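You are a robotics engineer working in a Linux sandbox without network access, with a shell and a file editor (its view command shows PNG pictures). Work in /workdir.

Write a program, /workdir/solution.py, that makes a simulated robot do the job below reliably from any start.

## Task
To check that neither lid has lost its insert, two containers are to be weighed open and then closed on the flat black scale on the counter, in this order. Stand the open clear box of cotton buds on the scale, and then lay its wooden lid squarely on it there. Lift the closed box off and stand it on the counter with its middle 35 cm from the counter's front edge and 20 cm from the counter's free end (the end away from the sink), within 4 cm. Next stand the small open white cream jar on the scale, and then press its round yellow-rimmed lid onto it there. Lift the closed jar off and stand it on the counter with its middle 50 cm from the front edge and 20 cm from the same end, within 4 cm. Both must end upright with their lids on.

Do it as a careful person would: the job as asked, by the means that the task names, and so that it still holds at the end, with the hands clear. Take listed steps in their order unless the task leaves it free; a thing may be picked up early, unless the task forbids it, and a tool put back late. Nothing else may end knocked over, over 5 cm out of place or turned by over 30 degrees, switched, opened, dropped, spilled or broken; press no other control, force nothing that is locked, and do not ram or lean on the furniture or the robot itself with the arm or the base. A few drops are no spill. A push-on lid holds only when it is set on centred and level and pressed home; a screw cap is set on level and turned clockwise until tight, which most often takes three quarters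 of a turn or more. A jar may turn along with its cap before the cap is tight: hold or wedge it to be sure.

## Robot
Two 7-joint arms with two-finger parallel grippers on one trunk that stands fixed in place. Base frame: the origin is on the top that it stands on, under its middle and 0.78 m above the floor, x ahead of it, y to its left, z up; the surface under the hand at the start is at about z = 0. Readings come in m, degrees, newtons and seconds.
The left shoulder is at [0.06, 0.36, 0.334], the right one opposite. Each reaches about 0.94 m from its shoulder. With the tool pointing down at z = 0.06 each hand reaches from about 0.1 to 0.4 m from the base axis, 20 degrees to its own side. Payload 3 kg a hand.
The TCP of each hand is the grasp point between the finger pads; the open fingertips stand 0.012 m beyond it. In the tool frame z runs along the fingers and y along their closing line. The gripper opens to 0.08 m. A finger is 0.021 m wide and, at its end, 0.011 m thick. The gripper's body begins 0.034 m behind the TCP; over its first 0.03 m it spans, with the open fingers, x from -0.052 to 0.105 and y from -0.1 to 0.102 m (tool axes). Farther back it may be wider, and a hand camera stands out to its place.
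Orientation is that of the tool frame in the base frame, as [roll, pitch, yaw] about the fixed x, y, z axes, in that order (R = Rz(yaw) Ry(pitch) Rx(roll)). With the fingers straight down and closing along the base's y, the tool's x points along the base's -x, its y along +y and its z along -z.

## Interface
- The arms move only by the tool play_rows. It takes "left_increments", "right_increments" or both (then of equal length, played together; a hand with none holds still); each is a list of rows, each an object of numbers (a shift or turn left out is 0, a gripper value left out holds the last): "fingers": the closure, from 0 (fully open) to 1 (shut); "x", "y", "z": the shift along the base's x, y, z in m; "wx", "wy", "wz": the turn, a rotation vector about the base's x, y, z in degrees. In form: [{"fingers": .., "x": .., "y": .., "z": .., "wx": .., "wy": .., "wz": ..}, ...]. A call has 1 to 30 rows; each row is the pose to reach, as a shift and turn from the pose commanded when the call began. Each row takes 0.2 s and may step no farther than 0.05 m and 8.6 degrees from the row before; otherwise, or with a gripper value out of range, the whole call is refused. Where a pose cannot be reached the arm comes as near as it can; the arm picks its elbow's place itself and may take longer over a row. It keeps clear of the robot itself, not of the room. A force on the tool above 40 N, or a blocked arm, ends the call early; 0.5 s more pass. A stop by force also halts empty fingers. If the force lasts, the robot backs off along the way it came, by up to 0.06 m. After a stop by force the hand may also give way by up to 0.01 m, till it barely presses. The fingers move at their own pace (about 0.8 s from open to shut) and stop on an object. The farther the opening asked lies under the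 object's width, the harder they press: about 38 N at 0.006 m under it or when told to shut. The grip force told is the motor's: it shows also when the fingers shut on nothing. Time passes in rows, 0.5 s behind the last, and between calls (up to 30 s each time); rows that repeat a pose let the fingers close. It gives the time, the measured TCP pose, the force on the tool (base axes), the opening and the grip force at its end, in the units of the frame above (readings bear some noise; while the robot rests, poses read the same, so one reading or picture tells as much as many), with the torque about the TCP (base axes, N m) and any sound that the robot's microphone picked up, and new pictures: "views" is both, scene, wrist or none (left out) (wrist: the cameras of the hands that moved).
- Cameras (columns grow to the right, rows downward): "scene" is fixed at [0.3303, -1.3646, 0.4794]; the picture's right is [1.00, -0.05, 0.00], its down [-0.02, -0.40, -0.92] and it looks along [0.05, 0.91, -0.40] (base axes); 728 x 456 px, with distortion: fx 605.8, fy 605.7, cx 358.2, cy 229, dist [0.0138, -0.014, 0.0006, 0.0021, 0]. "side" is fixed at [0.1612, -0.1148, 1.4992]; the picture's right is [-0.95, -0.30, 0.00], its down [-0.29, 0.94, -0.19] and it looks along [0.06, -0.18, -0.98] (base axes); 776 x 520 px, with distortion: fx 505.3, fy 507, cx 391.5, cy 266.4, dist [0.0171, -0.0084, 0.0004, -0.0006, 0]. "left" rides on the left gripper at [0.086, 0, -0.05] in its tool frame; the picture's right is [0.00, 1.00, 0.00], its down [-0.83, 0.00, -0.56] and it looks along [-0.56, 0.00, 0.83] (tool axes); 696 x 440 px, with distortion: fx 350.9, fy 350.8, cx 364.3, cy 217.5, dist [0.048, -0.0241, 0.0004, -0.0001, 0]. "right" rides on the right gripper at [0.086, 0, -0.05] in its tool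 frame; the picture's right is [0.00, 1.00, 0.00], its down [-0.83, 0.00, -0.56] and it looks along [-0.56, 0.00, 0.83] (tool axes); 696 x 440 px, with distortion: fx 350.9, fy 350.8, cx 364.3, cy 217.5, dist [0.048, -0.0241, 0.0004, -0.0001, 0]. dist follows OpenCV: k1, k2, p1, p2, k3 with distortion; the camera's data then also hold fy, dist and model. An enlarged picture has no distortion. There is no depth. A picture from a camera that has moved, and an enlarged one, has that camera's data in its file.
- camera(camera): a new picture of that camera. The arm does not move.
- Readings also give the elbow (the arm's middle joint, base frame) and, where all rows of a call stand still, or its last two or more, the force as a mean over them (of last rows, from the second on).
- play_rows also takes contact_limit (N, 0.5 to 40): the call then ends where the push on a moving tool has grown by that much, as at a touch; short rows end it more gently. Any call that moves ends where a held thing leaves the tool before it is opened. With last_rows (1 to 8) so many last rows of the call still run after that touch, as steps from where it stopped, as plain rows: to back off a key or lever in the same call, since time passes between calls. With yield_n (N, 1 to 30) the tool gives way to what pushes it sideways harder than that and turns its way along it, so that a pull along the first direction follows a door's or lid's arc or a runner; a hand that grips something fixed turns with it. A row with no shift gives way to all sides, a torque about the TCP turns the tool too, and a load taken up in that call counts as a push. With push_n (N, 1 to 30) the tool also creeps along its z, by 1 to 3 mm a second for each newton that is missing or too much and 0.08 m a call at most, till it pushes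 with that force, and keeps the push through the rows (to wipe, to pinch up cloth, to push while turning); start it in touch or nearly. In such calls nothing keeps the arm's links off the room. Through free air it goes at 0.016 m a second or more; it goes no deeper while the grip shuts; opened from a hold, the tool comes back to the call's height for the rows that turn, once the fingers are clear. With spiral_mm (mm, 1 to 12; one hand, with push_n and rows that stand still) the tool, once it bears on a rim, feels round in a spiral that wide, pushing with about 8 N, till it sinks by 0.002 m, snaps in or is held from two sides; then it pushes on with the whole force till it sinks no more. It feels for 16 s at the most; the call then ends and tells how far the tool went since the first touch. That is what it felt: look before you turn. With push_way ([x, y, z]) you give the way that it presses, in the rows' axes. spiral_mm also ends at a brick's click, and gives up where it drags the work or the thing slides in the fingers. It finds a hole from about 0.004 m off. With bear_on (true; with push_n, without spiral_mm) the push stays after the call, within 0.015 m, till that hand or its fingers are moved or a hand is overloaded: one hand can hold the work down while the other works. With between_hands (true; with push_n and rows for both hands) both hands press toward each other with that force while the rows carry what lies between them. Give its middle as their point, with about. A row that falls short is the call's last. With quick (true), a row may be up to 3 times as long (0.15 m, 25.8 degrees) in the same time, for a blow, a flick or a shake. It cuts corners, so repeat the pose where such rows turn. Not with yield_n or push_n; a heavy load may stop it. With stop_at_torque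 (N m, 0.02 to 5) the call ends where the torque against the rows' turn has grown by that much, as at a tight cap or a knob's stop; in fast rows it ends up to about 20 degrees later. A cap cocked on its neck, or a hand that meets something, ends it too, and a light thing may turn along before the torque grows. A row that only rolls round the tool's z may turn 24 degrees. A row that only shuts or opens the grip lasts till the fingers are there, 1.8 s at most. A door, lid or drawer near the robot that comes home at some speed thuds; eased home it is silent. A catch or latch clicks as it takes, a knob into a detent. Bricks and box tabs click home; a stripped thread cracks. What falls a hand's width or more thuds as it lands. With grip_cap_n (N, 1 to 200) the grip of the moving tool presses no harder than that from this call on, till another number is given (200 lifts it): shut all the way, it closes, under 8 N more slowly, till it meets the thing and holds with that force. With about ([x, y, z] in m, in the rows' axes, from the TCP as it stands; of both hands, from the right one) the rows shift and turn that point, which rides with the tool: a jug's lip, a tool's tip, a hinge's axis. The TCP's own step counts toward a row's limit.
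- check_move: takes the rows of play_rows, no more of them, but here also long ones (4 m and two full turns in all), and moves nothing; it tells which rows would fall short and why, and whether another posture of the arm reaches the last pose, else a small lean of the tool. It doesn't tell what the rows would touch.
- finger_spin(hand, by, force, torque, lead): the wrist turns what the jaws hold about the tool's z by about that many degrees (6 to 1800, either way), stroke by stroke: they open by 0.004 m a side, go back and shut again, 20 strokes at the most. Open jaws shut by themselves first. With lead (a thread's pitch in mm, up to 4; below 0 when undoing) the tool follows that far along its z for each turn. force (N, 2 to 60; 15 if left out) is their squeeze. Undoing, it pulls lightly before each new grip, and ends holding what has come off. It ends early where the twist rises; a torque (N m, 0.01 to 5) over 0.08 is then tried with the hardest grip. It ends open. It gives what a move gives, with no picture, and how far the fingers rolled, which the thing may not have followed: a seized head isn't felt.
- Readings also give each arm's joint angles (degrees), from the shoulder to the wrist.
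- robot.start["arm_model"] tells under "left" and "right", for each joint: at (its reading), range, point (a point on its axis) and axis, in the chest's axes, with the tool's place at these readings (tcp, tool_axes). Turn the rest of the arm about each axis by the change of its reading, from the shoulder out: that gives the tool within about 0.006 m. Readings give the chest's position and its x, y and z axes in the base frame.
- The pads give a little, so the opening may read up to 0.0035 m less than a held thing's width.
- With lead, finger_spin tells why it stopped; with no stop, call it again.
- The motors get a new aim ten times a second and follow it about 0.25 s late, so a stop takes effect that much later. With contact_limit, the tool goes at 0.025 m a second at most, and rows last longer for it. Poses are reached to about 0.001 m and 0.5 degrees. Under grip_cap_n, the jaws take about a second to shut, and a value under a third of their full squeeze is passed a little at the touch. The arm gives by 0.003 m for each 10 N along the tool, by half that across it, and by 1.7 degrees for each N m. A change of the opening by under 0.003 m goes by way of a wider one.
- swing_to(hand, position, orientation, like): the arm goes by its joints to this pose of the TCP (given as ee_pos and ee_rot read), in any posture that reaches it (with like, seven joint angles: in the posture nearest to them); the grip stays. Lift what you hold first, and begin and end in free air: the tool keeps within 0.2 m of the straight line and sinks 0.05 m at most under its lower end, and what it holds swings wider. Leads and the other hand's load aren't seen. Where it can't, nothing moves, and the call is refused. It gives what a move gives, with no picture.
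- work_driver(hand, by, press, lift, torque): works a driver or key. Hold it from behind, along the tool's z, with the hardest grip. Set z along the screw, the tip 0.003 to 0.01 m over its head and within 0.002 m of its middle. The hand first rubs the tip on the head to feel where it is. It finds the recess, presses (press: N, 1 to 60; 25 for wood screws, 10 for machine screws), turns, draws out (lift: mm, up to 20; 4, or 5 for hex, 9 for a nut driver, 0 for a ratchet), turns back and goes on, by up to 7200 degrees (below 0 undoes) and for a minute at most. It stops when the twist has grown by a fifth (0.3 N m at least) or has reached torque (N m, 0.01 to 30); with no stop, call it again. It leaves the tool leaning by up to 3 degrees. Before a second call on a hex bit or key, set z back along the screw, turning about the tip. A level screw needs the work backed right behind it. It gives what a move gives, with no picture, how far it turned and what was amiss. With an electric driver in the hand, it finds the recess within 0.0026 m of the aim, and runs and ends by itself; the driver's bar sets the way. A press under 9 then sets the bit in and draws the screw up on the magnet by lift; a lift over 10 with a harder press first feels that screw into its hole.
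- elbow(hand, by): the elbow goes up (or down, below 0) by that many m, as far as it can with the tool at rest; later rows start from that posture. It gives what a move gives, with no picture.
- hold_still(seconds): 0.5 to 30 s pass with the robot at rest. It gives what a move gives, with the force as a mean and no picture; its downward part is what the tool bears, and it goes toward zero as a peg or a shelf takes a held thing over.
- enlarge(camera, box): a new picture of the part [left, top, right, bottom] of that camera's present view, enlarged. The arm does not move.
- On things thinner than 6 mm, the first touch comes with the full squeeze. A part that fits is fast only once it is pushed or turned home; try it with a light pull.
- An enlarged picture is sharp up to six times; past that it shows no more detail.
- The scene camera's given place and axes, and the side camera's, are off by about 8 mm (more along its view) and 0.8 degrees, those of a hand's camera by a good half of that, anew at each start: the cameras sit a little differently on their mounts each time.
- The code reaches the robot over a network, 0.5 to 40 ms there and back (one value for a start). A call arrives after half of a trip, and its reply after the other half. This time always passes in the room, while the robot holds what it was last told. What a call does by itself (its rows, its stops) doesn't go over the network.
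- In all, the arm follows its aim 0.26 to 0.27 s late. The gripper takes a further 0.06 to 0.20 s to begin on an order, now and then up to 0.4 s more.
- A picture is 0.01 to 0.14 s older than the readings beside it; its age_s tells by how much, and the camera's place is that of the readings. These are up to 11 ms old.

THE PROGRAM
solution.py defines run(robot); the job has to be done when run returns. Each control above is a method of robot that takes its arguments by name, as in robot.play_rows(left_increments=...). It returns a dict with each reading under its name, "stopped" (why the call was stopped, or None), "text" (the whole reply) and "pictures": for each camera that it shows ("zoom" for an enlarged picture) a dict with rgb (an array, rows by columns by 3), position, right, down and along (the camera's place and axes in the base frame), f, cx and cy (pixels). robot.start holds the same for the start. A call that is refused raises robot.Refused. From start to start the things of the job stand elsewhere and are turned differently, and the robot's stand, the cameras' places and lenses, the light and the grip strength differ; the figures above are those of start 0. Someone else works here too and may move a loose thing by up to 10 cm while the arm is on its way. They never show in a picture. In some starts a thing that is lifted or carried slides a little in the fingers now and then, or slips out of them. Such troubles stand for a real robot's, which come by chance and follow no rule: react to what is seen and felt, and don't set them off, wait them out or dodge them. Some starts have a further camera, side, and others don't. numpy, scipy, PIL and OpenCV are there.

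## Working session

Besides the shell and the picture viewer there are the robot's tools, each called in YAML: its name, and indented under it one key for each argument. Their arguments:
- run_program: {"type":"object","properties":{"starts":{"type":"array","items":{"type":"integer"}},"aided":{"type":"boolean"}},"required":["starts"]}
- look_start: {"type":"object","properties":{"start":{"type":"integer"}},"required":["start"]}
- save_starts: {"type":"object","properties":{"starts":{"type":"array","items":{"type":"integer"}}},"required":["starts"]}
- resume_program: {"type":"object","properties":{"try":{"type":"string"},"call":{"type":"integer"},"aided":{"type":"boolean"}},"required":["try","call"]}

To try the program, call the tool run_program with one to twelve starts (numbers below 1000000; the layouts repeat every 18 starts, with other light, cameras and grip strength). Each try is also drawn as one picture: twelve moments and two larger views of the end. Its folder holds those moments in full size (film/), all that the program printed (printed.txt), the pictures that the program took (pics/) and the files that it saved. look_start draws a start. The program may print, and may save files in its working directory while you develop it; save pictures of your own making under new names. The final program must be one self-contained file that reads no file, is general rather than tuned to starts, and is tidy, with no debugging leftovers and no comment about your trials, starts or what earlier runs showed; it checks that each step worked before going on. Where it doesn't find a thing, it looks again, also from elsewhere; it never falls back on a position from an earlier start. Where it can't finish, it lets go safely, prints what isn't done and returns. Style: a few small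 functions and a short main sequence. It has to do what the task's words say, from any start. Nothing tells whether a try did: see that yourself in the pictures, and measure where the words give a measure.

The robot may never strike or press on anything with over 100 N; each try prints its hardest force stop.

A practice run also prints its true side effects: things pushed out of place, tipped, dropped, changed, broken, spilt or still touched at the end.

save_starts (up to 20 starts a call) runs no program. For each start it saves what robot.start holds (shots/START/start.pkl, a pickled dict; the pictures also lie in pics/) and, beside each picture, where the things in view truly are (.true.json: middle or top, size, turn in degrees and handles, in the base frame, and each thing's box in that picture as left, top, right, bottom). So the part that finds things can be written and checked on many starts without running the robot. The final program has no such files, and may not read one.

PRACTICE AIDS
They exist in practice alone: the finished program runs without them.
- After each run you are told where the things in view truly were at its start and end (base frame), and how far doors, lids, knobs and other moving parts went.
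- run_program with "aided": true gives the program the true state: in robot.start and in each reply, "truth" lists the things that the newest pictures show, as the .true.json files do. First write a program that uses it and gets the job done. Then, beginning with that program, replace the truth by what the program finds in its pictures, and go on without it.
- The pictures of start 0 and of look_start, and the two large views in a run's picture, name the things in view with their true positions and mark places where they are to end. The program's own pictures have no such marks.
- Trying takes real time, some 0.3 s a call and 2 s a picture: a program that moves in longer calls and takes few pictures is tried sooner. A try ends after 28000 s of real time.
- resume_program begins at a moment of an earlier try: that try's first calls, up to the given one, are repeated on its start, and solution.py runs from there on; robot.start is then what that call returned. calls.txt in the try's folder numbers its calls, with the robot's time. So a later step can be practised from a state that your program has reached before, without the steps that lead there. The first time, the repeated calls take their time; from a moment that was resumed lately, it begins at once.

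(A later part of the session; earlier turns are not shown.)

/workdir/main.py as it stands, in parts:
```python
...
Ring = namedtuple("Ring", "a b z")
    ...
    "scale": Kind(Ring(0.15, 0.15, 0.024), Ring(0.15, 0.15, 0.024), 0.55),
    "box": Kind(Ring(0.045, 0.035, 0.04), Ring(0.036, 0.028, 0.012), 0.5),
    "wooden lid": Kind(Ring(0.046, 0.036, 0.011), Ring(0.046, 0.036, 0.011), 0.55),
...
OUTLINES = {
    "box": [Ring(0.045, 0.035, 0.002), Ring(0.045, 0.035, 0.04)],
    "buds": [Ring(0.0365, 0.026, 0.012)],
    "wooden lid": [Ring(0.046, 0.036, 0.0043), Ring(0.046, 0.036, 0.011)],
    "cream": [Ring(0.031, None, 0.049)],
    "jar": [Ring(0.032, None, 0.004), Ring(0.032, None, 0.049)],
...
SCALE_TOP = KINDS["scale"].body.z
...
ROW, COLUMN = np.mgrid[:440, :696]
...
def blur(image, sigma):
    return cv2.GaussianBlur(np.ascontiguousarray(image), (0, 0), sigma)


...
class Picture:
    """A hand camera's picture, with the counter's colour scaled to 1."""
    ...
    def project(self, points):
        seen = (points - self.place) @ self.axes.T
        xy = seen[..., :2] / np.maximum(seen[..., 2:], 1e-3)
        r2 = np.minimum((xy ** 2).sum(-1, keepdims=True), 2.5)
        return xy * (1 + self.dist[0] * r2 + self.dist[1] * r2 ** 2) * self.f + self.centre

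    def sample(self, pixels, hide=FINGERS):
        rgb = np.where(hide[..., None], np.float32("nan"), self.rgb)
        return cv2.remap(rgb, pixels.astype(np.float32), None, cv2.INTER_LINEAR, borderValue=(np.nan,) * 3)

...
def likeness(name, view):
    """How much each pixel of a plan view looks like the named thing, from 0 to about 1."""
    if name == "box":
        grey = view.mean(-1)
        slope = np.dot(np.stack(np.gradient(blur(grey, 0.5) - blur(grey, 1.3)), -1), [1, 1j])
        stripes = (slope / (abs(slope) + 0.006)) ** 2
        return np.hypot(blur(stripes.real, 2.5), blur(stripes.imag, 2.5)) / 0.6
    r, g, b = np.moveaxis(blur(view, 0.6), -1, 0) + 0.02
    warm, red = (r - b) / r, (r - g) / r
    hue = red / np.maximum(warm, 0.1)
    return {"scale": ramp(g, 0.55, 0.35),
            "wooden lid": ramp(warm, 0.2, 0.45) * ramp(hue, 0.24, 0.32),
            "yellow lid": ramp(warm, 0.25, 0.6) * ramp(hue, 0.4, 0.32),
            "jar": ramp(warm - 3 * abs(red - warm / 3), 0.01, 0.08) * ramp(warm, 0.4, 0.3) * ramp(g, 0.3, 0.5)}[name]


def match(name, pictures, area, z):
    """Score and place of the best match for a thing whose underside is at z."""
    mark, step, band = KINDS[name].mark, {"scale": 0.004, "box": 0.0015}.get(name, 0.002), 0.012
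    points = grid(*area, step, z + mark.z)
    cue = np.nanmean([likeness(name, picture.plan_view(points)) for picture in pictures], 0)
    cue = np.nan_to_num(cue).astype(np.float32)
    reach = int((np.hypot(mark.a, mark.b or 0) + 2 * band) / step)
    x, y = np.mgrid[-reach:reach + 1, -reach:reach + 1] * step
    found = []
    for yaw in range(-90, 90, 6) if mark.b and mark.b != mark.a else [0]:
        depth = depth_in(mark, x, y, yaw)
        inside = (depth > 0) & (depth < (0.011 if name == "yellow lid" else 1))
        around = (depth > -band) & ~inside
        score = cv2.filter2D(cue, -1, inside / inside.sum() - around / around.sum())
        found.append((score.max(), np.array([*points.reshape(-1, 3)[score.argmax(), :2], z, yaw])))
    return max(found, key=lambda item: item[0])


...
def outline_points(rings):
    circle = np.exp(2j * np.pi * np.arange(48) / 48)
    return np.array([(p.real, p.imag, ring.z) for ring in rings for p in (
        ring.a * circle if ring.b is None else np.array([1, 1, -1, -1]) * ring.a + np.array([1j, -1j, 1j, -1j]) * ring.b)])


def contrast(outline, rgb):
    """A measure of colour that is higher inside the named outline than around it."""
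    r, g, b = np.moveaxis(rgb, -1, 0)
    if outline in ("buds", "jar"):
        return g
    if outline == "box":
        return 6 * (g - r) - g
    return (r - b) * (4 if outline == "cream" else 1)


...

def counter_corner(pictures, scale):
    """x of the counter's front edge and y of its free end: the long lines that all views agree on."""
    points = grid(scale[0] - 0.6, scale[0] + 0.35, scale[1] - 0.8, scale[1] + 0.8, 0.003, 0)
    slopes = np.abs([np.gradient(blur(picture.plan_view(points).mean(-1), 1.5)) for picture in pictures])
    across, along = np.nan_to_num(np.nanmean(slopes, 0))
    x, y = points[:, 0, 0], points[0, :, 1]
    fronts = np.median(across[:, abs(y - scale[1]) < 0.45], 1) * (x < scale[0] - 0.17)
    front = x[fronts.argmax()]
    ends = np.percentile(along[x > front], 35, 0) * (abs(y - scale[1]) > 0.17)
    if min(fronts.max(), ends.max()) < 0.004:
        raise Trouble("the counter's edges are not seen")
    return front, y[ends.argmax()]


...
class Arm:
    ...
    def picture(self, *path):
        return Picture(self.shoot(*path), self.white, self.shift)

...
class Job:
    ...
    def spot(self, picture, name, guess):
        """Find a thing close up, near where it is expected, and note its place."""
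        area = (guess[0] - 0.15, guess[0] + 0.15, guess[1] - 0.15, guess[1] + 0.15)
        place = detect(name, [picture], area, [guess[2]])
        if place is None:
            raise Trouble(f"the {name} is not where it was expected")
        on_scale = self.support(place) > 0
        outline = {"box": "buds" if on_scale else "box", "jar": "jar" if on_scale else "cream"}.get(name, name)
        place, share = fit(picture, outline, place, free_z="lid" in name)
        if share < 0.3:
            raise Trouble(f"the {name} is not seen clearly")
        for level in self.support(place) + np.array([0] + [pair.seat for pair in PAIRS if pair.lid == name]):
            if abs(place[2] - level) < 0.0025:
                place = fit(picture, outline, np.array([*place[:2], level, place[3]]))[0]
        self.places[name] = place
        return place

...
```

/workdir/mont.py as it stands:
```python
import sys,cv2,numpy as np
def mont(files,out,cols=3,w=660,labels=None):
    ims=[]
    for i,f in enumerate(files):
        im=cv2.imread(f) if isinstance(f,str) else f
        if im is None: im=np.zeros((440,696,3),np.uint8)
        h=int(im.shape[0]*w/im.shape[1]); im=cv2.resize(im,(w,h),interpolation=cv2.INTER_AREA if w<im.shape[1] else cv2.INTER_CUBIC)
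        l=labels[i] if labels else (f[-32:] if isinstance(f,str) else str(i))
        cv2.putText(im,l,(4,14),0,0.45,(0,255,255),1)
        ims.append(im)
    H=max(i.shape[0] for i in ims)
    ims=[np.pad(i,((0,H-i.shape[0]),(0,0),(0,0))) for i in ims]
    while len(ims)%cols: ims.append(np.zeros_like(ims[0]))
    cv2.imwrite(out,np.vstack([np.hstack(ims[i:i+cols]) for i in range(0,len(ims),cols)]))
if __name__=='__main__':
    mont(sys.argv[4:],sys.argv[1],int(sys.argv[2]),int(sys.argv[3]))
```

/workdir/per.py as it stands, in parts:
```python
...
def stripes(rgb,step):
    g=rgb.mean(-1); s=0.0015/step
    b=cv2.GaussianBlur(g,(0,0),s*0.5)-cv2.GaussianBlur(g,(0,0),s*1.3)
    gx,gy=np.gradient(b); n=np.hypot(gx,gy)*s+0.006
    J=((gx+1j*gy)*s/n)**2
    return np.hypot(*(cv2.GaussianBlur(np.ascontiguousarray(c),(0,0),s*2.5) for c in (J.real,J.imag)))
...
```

```bash
cd /workdir; for s in 23 36 37; do echo == $s; grep -v 'check:' runs/009_start$s/log.txt | head -34 | cut -c1-250; done
```

```text
== 23
[8|13s]   detect scale 2 0.70 [ 0.264 -0.048  0.     0.   ]
[30|53s]   detect box 20 0.63 [0.4725 0.1555 0.012  0.    ]
[30|53s]   detect yellow lid 20 0.46 [ 0.506 -0.11   0.012  0.   ]
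[30|53s] survey [-0.066 -0.506] wall 0.705 {'sca': [0.274, -0.044, 0.0, 0.0], 'box': [0.474, 0.157, 0.0, 0.0], 'woo': [0.536, 0.052, 0.0, 6.0], 'jar': [0.266, 0.178, 0.0, 0.0], 'yel': [0.508, -0.112, 0.0, 0.0]} [[-0.9, 4.7, 1.6], [-1.3, 1.8, 10.5]]
[30|53s] stand_on_scale box
[32|53s]   plan 2 ('left', array([0.474, 0.157, 0.022, 0.   , 0.   ]), 'via', array([0., 0.]), 'lift', 0.042, array([0., 0.]), 'end', array([  0.274,  -0.044,   0.046, -30.   ,   0.   ]))
[33|83s]   detect box 1 0.86 [0.474 0.16  0.    0.   ]
[33|83s]   fit 1 box [ 0.4772  0.1596 -0.     -0.3566] share 0.81 err [ 2.2 -0.4 -0. ] yaw -0.4 tilt 0
[33|83s]   fit 2 box [ 0.4772  0.1596 -0.     -0.3518] share 0.81 err [ 2.2 -0.4 -0. ] yaw -0.4 tilt 0
[35|88s]    play_rows left [0.4775, 0.1572, 0.0223] F [-0.2, 0.3, 0.0] gap 0.08  []
[37|91s]   grip left 1 0.0693 30.4 [ 0.4768  0.1594  0.0225 -0.501  -0.3   ]
[39|96s]    play_rows left [0.2738, -0.0441, 0.0466] F [1.0, 0.7, 0.6] gap 0.0693 stopped in row 5 (left hand): the force on the tool changed by as much []
[40|97s]   grip left 0 0.0799 0.1 [  0.2738  -0.044    0.0465 -30.0003  -0.2   ]
[41|99s]   detect box 1 0.91 [  0.2695  -0.0425   0.024  -30.    ]
[41|99s]   fit 3 buds [  0.2711  -0.0424   0.024  -29.6339] share 0.56 err [-0.9  0.6  0. ] yaw 0.4 tilt 0
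[41|99s]   fit 4 buds [  0.2709  -0.0422   0.024  -29.1212] share 0.59 err [-1.1  0.8  0. ] yaw 0.9 tilt 0
[44|105s] put_lid_on box
[46|105s]   plan 5 ('left', array([0.536, 0.052, 0.016, 6.   , 0.   ]), 'via', array([0., 0.]), 'lift', 0.042, array([0., 0.]), 'end', array([  0.3102,  -0.0641,   0.1507, -29.1212,   0.    ]))
[47|110s]   detect wooden lid 1 0.93 [0.538 0.054 0.    0.   ]
[47|110s]   fit 5 wooden lid [ 0.54    0.0537 -0.0025  2.4666] share 1.00 err [ 3.  -0.3 -2.5] yaw -0.5 tilt 0
[49|115s]    play_rows left [0.5403, 0.0519, 0.0148] F [-0.2, 0.6, -0.1] gap 0.0799  []
[51|118s]   grip left 1 0.0708 30.0 [ 0.5396  0.0542  0.0137  2.5    -0.    ]
[52|121s]   fit 6 wooden lid [  0.3104  -0.065    0.1361 -29.0666] share 0.75 err [ 2.4 -1.  -0.9] yaw -0.1 tilt 1
[52|121s]   detect box 1 0.58 [ 0.2994 -0.0587  0.024  60.    ]
[52|121s]   fit 7 buds [ 0.2981 -0.0627  0.024  56.865 ] share 0.34 err [ 26.1 -19.7   0. ] yaw 86.9 tilt 0
[52|121s]   fit 8 buds [ 0.2984 -0.0637  0.024  60.1927] share 0.35 err [ 26.4 -20.7   0. ] yaw -89.8 tilt 0
[55|129s]    play_rows left [0.2976, -0.0642, 0.0779] F [0.5, -1.4, 0.8] gap 0.0708 stopped in row 4 (left hand): the force on the tool changed by as much []
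[58|132s]    play_rows left [0.2994, -0.0632, 0.0774] F [0.7, 0.2, 1.1] gap 0.0708 stopped in row 4 (left hand): the force on the tool changed by as much []
[61|136s]    play_rows left [0.2984, -0.0665, 0.0775] F [0.3, -1.2, 0.6] gap 0.0708 stopped in row 4 (left hand): the force on the tool changed by as much []
[64|140s]    play_rows left [0.3002, -0.0608, 0.0773] F [0.5, -0.3, 1.0] gap 0.0708 stopped in row 4 (left hand): the force on the tool changed by as much []
[67|144s]    play_rows left [0.2969, -0.0676, 0.0774] F [-0.8, -1.1, 1.3] gap 0.0708 stopped in row 4 (left hand): the force on the tool changed by as much []
[68|145s]   grip left 0 0.0799 0.1 [ 0.2962 -0.0671  0.0775 59.9002  0.1   ]
[69|146s]   detect wooden lid 1 0.82 [ 0.2984 -0.0677  0.0597 60.    ]
[69|146s]   fit 9 wooden lid [ 0.2973 -0.0679  0.0619 59.8397] share 1.00 err [ 2.3  1.1 -2.1] yaw -0.2 tilt 0
== 36
[23|42s] survey [-0.064 -1.05 ] wall 0.705 {'sca': [0.276, -0.588, 0.0, 0.0], 'box': [0.472, -0.378, 0.0, 6.0], 'woo': [0.624, -0.608, 0.0, -54.0], 'jar': [0.138, -0.138, 0.0, 0.0], 'yel': [0.51, -0.66, 0.0, 0.0]} [None, [6.0, 2.0, -2.6]]
[23|42s] stand_on_scale box
[25|42s]   plan 2 ('right', array([ 0.4715, -0.378 ,  0.022 ,  6.    ,  0.    ]), 'via', array([0., 0.]), 'lift', 0.075, array([0., 0.]), 'end', array([ 0.276, -0.588,  0.046, 60.   ,  0.   ]))
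[26|66s]   detect box 1 0.80 [ 0.47   -0.3765  0.      0.    ]
[26|66s]   fit 1 box [ 0.4728 -0.3758 -0.      5.6559] share 0.75 err [ 0.8  0.2 -0. ] yaw -0.3 tilt 0
[26|66s]   fit 2 box [ 0.4728 -0.3758 -0.      5.642 ] share 0.75 err [ 0.8  0.2 -0. ] yaw -0.4 tilt 0
[28|71s]    play_rows right [0.472, -0.3778, 0.0247] F [-0.1, -0.2, -0.6] gap 0.0801  []
[30|73s]   grip right 1 0.0691 31.5 [ 0.4723 -0.3756  0.0216  5.3997  0.1   ]
[32|80s]    play_rows right [0.2751, -0.587, 0.0548] F [-0.7, 0.1, -0.6] gap 0.0693 stopped in row 11 (right hand): the force on the tool changed by as mu []
[33|81s]   grip right 0 0.08 0.1 [ 0.2753 -0.5872  0.055  60.101  -0.3   ]
[34|83s]   detect box 1 0.75 [ 0.273  -0.5895  0.024  60.    ]
[34|83s]   fit 3 buds [ 0.2735 -0.5893  0.024  61.2962] share 0.59 err [-1.5 -2.3  0. ] yaw 1.3 tilt 0
[34|83s]   fit 4 buds [ 0.2737 -0.5891  0.024  60.9371] share 0.59 err [-1.3 -2.1  0. ] yaw 0.9 tilt 0
[37|90s] put_lid_on box
[37|90s]   plan 3 None
[37|90s] drag wooden lid
[39|95s]   detect wooden lid 1 0.91 [  0.624  -0.606   0.    -54.   ]
[39|95s]   fit 5 wooden lid [  0.6272  -0.6097  -0.0025 -56.947 ] share 1.00 err [ 2.2 -1.7 -2.5] yaw 0.1 tilt 0
[39|95s]   fit 6 wooden lid [  0.6261  -0.6088  -0.     -56.9753] share 0.61 err [ 1.1 -0.8 -0. ] yaw 0.0 tilt 0
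[40|97s]   grip right 1 0.0 16.2 [  0.6027  -0.5953   0.0986 -30.0482  15.0001]
[42|100s]    play_rows right [0.6205, -0.6018, 0.0254] F [0.3, 0.4, 0.6] gap 0.0 stopped in row 4 (right hand): the force on the tool changed by as muc []
[43|104s]    play_rows right [0.5466, -0.5395, 0.0252] F [2.6, -1.7, 8.1] gap 0.0  []
[45|107s]   grip right 0 0.0796 0.0 [  0.5283  -0.5291   0.0929 -30.0761  14.7002]
[46|108s]   detect wooden lid 1 0.93 [  0.5514  -0.5457   0.     -60.    ]
[46|108s]   fit 7 wooden lid [  0.5547  -0.5492  -0.0024 -58.1294] share 1.00 err [ 2.7 -2.2 -2.4] yaw -0.1 tilt 0
[46|108s]   fit 8 wooden lid [  0.5536  -0.5482  -0.     -58.1377] share 0.61 err [ 1.6 -1.2 -0. ] yaw -0.1 tilt 0
[49|115s] put_lid_on box
[51|115s]   plan 7 ('right', array([  0.5536,  -0.5482,   0.016 , -58.1377,   0.    ]), 'via', array([0., 0.]), 'lift', 0.042, array([0., 0.]), 'end', array([   0.2518,   -0.6284,    0.1507, -119.0629,    0.    ]))
[52|120s]   detect wooden lid 1 0.95 [  0.5516  -0.5462  -0.     -60.    ]
[52|120s]   fit 9 wooden lid [  0.553   -0.5494  -0.0026 -58.0762] share 1.00 err [ 1.  -2.4 -2.6] yaw -0.1 tilt 0
[54|124s]    play_rows right [0.5548, -0.5499, 0.012] F [0.7, -0.1, 0.6] gap 0.0796  []
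[56|127s]   grip right 1 0.0711 31.7 [  0.5526  -0.5485   0.0135 -58.1005  -0.3   ]
[57|131s]   fit 10 wooden lid [   0.251    -0.6297    0.1347 -119.2564] share 0.74 err [-1.  -1.7 -1.3] yaw -0.3 tilt 0
[57|131s]   detect box 1 0.58 [  0.2692  -0.6101   0.024  -18.    ]
== 37
[30|55s] survey [-0.062 -0.45 ] wall 0.705 {'sca': [0.274, 0.008, 0.0, 0.0], 'box': [0.426, 0.227, 0.0, 24.0], 'woo': [0.5, 0.092, 0.0, 72.0], 'jar': [0.018, 0.18, 0.0, 0.0], 'yel': [0.51, -0.06, 0.0, 0.0]} [[-1.6, 6.7, -0.2], [0.5, 0.8, -6.2]]
[30|55s] stand_on_scale box
[32|55s]   plan 2 ('left', array([ 0.4255,  0.2265,  0.022 , 24.    ,  0.    ]), 'via', array([0., 0.]), 'lift', 0.042, array([0., 0.]), 'end', array([  0.274,   0.008,   0.046, -15.   ,   0.   ]))
[33|85s]   detect box 1 0.80 [ 0.4225  0.2235  0.     24.    ]
[33|85s]   fit 1 box [ 0.4259  0.2251 -0.     23.2011] share 0.42 err [-0.1 -0.9 -0. ] yaw 0.2 tilt 0
[33|85s]   fit 2 box [ 0.4264  0.2241 -0.     23.1297] share 0.42 err [ 0.4 -1.9 -0. ] yaw 0.1 tilt 0
[35|90s]    play_rows left [0.4268, 0.2244, 0.0215] F [0.4, 0.6, -0.3] gap 0.0801  []
[37|93s]   grip left 1 0.0694 25.5 [ 0.4266  0.2239  0.0217 22.8995  0.1   ]
[39|98s]    play_rows left [0.274, 0.0091, 0.046] F [-0.2, -0.7, 1.4] gap 0.0694 stopped in row 6 (left hand): the force on the tool changed by as much []
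[40|100s]   grip left 0 0.0798 0.1 [  0.274    0.0091   0.0459 -14.9997   0.1   ]
[41|101s]   detect box 1 0.76 [ 0.2725  0.011   0.024  78.    ]
[41|101s]   fit 3 buds [ 0.2821  0.0169  0.024  74.564 ] share 0.27 err [8.1 7.9 0. ] yaw 89.6 tilt 0
[41|101s] TROUBLE the box is not seen clearly
[48|112s]   detect scale 2 0.66 [0.268 0.02  0.    0.   ]
[70|153s] survey [-0.065 -0.45 ] wall 0.705 {'sca': [0.275, 0.008, 0.0, 0.0], 'box': [0.276, 0.008, 0.024, 78.0], 'woo': [0.501, 0.092, 0.0, 72.0], 'jar': [0.019, 0.18, 0.0, 0.0], 'yel': [0.509, -0.06, 0.0, 0.0]} [[-1.6, 6.7, -0.2], [0.5, 0.8, -6.2]]
[70|153s] put_lid_on box
[72|153s]   plan 5 ('left', array([   0.501,    0.092,    0.016, -108.   ,    0.   ]), 'via', array([0., 0.]), 'lift', 0.042, array([0., 0.]), 'end', array([   0.2661,   -0.0365,    0.1507, -102.    ,    0.    ]))
[73|186s]   detect wooden lid 1 0.95 [ 0.501  0.094  0.    72.   ]
[73|186s]   fit 4 wooden lid [ 0.5004  0.0904 -0.0038 71.891 ] share 1.00 err [ 0.4 -1.6 -3.8] yaw -0.1 tilt 0
[75|191s]    play_rows left [0.4993, 0.0915, 0.0122] F [-0.6, -0.5, -0.4] gap 0.0798 stopped in row 10 (left hand): the force on the tool changed by as muc []
[75|191s] TROUBLE a finger met something beside the wooden lid
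[83|204s]   detect scale 2 0.66 [0.268 0.02  0.    0.   ]
[105|245s] survey [-0.065 -0.45 ] wall 0.705 {'sca': [0.275, 0.008, 0.0, 0.0], 'box': [0.276, 0.008, 0.024, 78.0], 'woo': [0.501, 0.092, 0.0, 72.0], 'jar': [0.019, 0.18, 0.0, 0.0], 'yel': [0.509, -0.06, 0.0, 0.0]} [[-1.6, 6.7, -0.2], [0.5, 0.8, -6.2]
[105|245s] put_lid_on box
[107|245s]   plan 8 ('left', array([   0.501,    0.092,    0.016, -108.   ,    0.   ]), 'via', array([0., 0.]), 'lift', 0.042, array([0., 0.]), 'end', array([   0.2661,   -0.0365,    0.1507, -102.    ,    0.    ]))
[108|274s]   detect wooden lid 1 0.96 [ 0.503  0.094  0.    72.   ]
[108|274s]   fit 5 wooden lid [ 0.5007  0.0906 -0.0038 71.9801] share 1.00 err [ 0.7 -1.4 -3.8] yaw -0.0 tilt 0
[110|279s]    play_rows left [0.5001, 0.0905, 0.0121] F [-0.2, 0.5, 0.7] gap 0.0798 stopped in row 10 (left hand): the force on the tool changed by as muc []
[110|279s] TROUBLE a finger met something beside the wooden lid
[118|292s]   detect scale 2 0.65 [0.268 0.02  0.    0.   ]
[140|334s] survey [-0.065 -0.45 ] wall 0.705 {'sca': [0.275, 0.008, 0.0, 0.0], 'box': [0.276, 0.008, 0.024, 78.0], 'woo': [0.501, 0.092, 0.0, 72.0], 'jar': [0.019, 0.18, 0.0, 0.0], 'yel': [0.509, -0.06, 0.0, 0.0]} [[-1.6, 6.7, -0.2], [0.5, 0.8, -6.2]
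[140|334s] put_lid_on box
[142|334s]   plan 11 ('left', array([   0.501,    0.092,    0.016, -108.   ,    0.   ]), 'via', array([0., 0.]), 'lift', 0.042, array([0., 0.]), 'end', array([   0.2661,   -0.0365,    0.1507, -102.    ,    0.    ]))
[143|363s]   detect wooden lid 1 0.96 [ 0.503  0.094  0.    72.   ]
```

```bash
cd /workdir; cat > vf.py <<'E'
import sys,pickle,cv2,numpy as np,importlib,warnings
warnings.simplefilter('ignore')
import main as M
from mont import mont
np.set_printoptions(precision=4,suppress=True,linewidth=200)
def load(f):
    d=pickle.load(open(f,'rb')); p=M.Picture.__new__(M.Picture); p.__dict__.update(d['pic']); p.rgb=p.rgb.astype(np.float32); d['p']=p
    t=d['truth']; d['true']=None if t is None else np.array([*t['centre'][:2],t['foot_top_z'][0],t['yaw']]); return d
def img(d,gain=170,gamma=1): return ((d['p'].rgb.clip(0,None)**gamma*gain).clip(0,255)[...,::-1]).astype(np.uint8).copy()
def draw(im,p,rings,place,col):
    P=M.Rotation.from_euler('z',place[3],True).apply(M.outline_points(rings))+place[:3]
    h=cv2.convexHull((p.project(P)*16).astype(np.int32)); cv2.polylines(im,[h],True,col,1,cv2.LINE_AA,4)
if __name__=='__main__':
    ims=[]
    for a in sys.argv[2:]:
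        r,s,n=a.split(':'); d=load(f'runs/{r}_start{s}/fit{int(n):02d}.pkl'); ims.append(img(d,190,float(sys.argv[1])))
    mont(ims,'v/m.png',3 if len(ims)>4 else 2,660 if len(ims)>4 else 900,sys.argv[2:])
E
python vf.py 0.7 009:23:3 009:23:7 009:36:3 009:36:11 009:37:3 009:37:1
```

```text
(no output)
```

View /workdir/v/m.png

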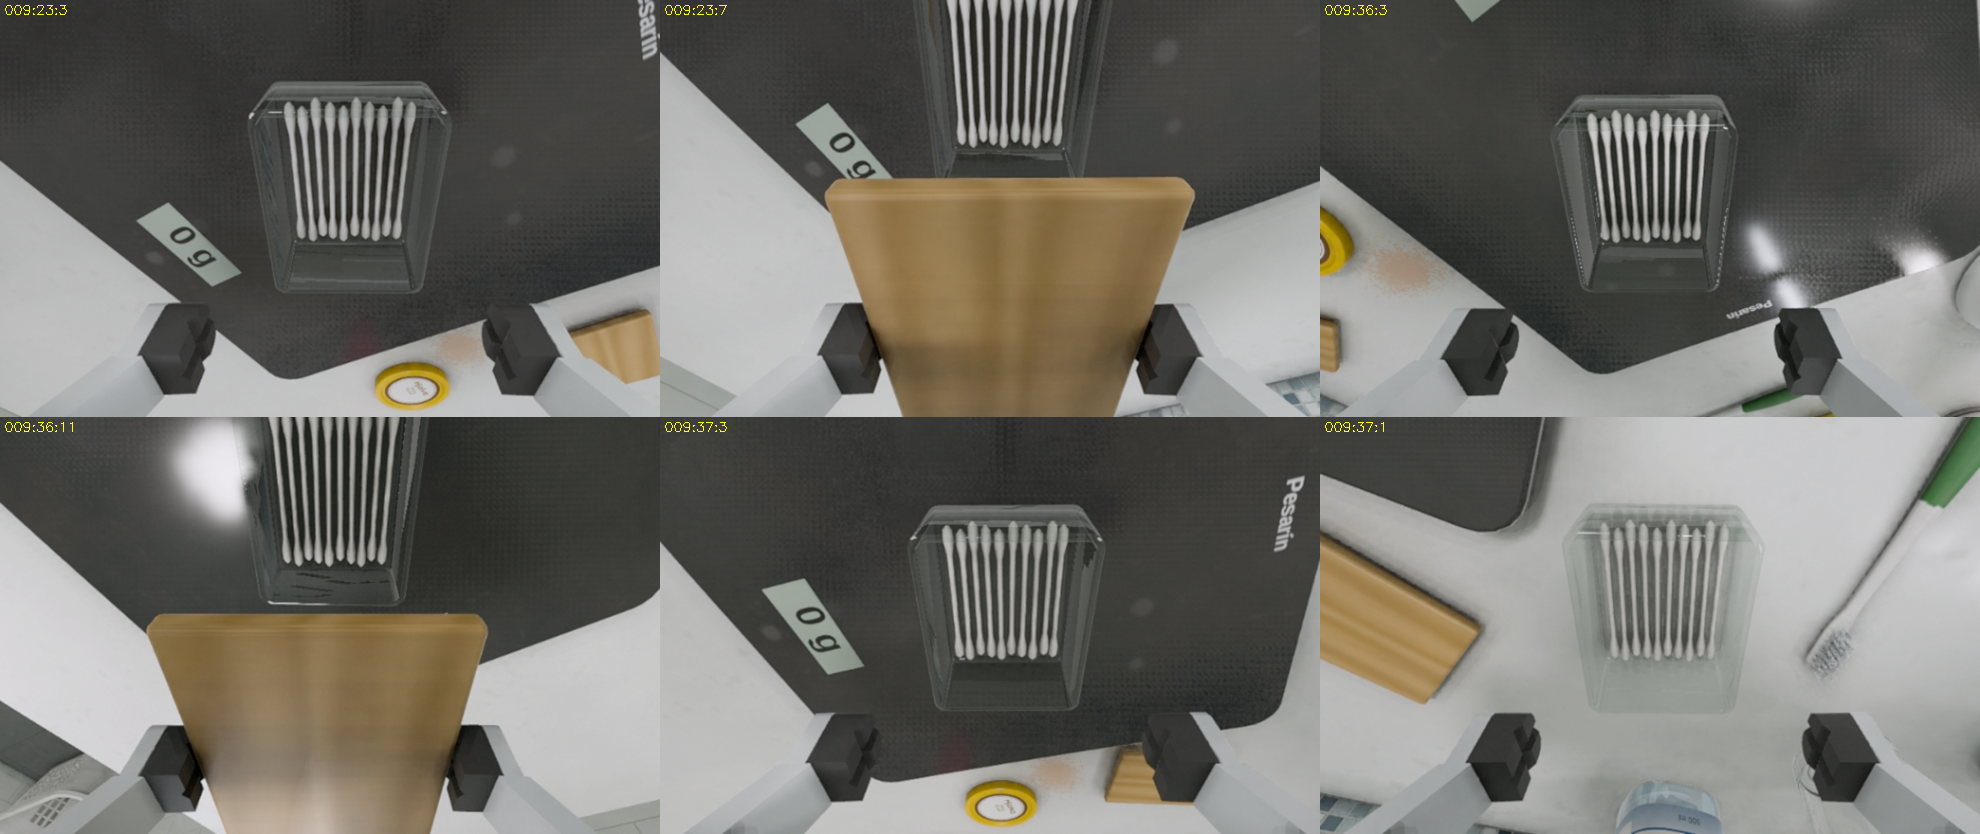

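```bash
cd /workdir; python - <<'E'
s=open('main.py').read()
a=s.index('def contrast('); b=s.index('def counter_corner')
s=s[:a]+'''def contrast(outline, rgb, on_scale):
    """A measure of colour that is higher inside the named outline than around it."""
    r, g, b = np.moveaxis(rgb, -1, 0)
    if outline == "box":
        return np.minimum(g, 0.4) if on_scale else 6 * (g - r) - g
    return g if outline == "jar" else r - b


def fit(picture, outline, place, free_z=False):
    """Refine a place so that the thing's outline lies on the picture's edges; also the share that does."""
    rings = OUTLINES[outline]
    points = outline_points(rings)
    slack = np.array([0.001, 0.001, 0.001 * free_z, 1.0 * bool(rings[0].b)])
    offsets = np.arange(-30, 30.1, 0.25)

    def hull(change):
        x, y, z, yaw = place + change * slack
        return spatial.ConvexHull(picture.project(Rotation.from_euler("z", yaw, True).apply(points) + [x, y, z]))

    def outside(change, pixels):
        sides = hull(change).equations
        return pixels @ sides[:, :2].T + sides[:, 2]

    for span in (7, 2, 1, 0.5):
        around = hull(np.zeros(4))
        corners = around.points[np.append(around.vertices, around.vertices[0])]
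        along = np.append(0, np.cumsum(np.linalg.norm(np.diff(corners, axis=0), axis=1)))
        spots = np.stack([np.interp(np.linspace(0, along[-1], 160), along, c) for c in corners.T], -1)
        outward = around.equations[outside(np.zeros(4), spots).argmax(1), :2]
        rgb = picture.sample(spots[:, None] + offsets[:, None] * outward[:, None], hide=ROW < 0)
        profiles = contrast(outline, rgb, place[2] > SCALE_TOP / 2)
        drop = np.nan_to_num(-ndimage.gaussian_filter(profiles, (1, 5), order=(0, 1), mode="nearest"))
        edge = np.sqrt(drop.clip(0))
        motion = np.array([-outside(change, spots).max(1) for change in np.eye(4)])
        changes = np.array(list(product(*(np.linspace(-span, span, 11) if s else [0] for s in slack))))
        index = np.round((changes @ motion - offsets[0]) * 4).astype(int).clip(0, len(offsets) - 1)
        best = edge[np.arange(len(spots)), index].sum(1).argmax()
        place = place + changes[best] * slack
    close = drop[:, abs(offsets) < 5]
    return place, np.mean((abs(close.argmax(1) - close.shape[1] // 2) < 7) & (close.max(1) > 0))


'''+s[b:]
s=s.replace('''        return np.hypot(blur(stripes.real, 2.5), blur(stripes.imag, 2.5)) / 0.6
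''','''        return -stripes / 0.6
''')
s=s.replace('''    """How much each pixel of a plan view looks like the named thing, from 0 to about 1."""''','''    """How much each pixel of a plan view looks like the named thing, from 0 to about 1.

    The box is known by the stripes of its buds; there the number is complex, at twice their yaw.
    """''')
s=s.replace("    cue = np.nan_to_num(cue).astype(np.float32)\n","")
s=s.replace("        score = cv2.filter2D(cue, -1,","        turned = cue * np.exp(-2j * np.radians(yaw) * (name == \"box\"))\n        score = cv2.filter2D(np.nan_to_num(turned.real).astype(np.float32), -1,")
s=s.replace('''    "buds": [Ring(0.0365, 0.026, 0.012)],\n''','')
s=s.replace("Ring(0.036, 0.028, 0.012)","Ring(0.036, 0.03, 0.006)")
s=s.replace('''        outline = {"box": "buds" if on_scale else "box", "jar": "jar" if on_scale else "cream"}.get(name, name)''','''        outline = "cream" if name == "jar" and not on_scale else name''')
open('main.py','w').write(s)
E
cat > t9.py <<'E'
from vf import *
import glob,time
ims=[]
for f in sorted(glob.glob('runs/009*/fit*.pkl')):
    d=load(f)
    if d['outline'] not in('box','buds') or d['true'] is None: continue
    p=d['p']; t=d['true']
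    if ims and np.array_equal(last,p.place): continue
    last=p.place
    sc,pl=M.match('box',[p],(t[0]-.15,t[0]+.15,t[1]-.15,t[1]+.15),t[2]); t0=time.time(); o,sh=M.fit(p,'box',pl)
    E=lambda q:np.r_[(q-t)[:2]*1e3,(q[3]-t[3]+90)%180-90].round(1)
    print(f[5:],f'{sc:.2f}',E(pl),E(o),round(sh,2),round(time.time()-t0,2))
    im=img(d,190,.7); draw(im,p,M.OUTLINES['box'],o,(0,0,255)); ims.append(im[:340,200:540])
mont(ims[:12],'v/m.png',4,480)
E
python t9.py
```

```text
009_start23/fit01.pkl 1.12 [ 1.5 -0.   0. ] [ 2.  -0.4 -0.4] 0.81 0.04
009_start23/fit03.pkl 1.26 [ 1.5 -1.5 -6. ] [ 1.4 -0.8  0. ] 0.79 0.04
009_start23/fit07.pkl 0.94 [ 16.5 -10.5   0. ] [17.9 -9.9 -0.1] 0.61 0.05
009_start36/fit01.pkl 1.15 [ 0. -0.  0.] [ 0.7 -0.  -0.2] 0.76 0.05
009_start36/fit03.pkl 1.19 [-1.5 -0.   0. ] [0.3 0.7 0. ] 0.81 0.05
009_start36/fit11.pkl 0.83 [-3. -3.  0.] [-4.1  1.3 -1.5] 0.34 0.05
009_start37/fit01.pkl 1.06 [-1.5 -1.5  1. ] [4.  0.2 0.3] 0.61 0.04
009_start37/fit03.pkl 1.17 [-1.5 -3.  -3. ] [ 0.2 -0.7  0.1] 0.61 0.05
009_start37/fit09.pkl 1.18 [ 1.5 -4.5 -3. ] [1.6 0.5 0.1] 0.52 0.04
```

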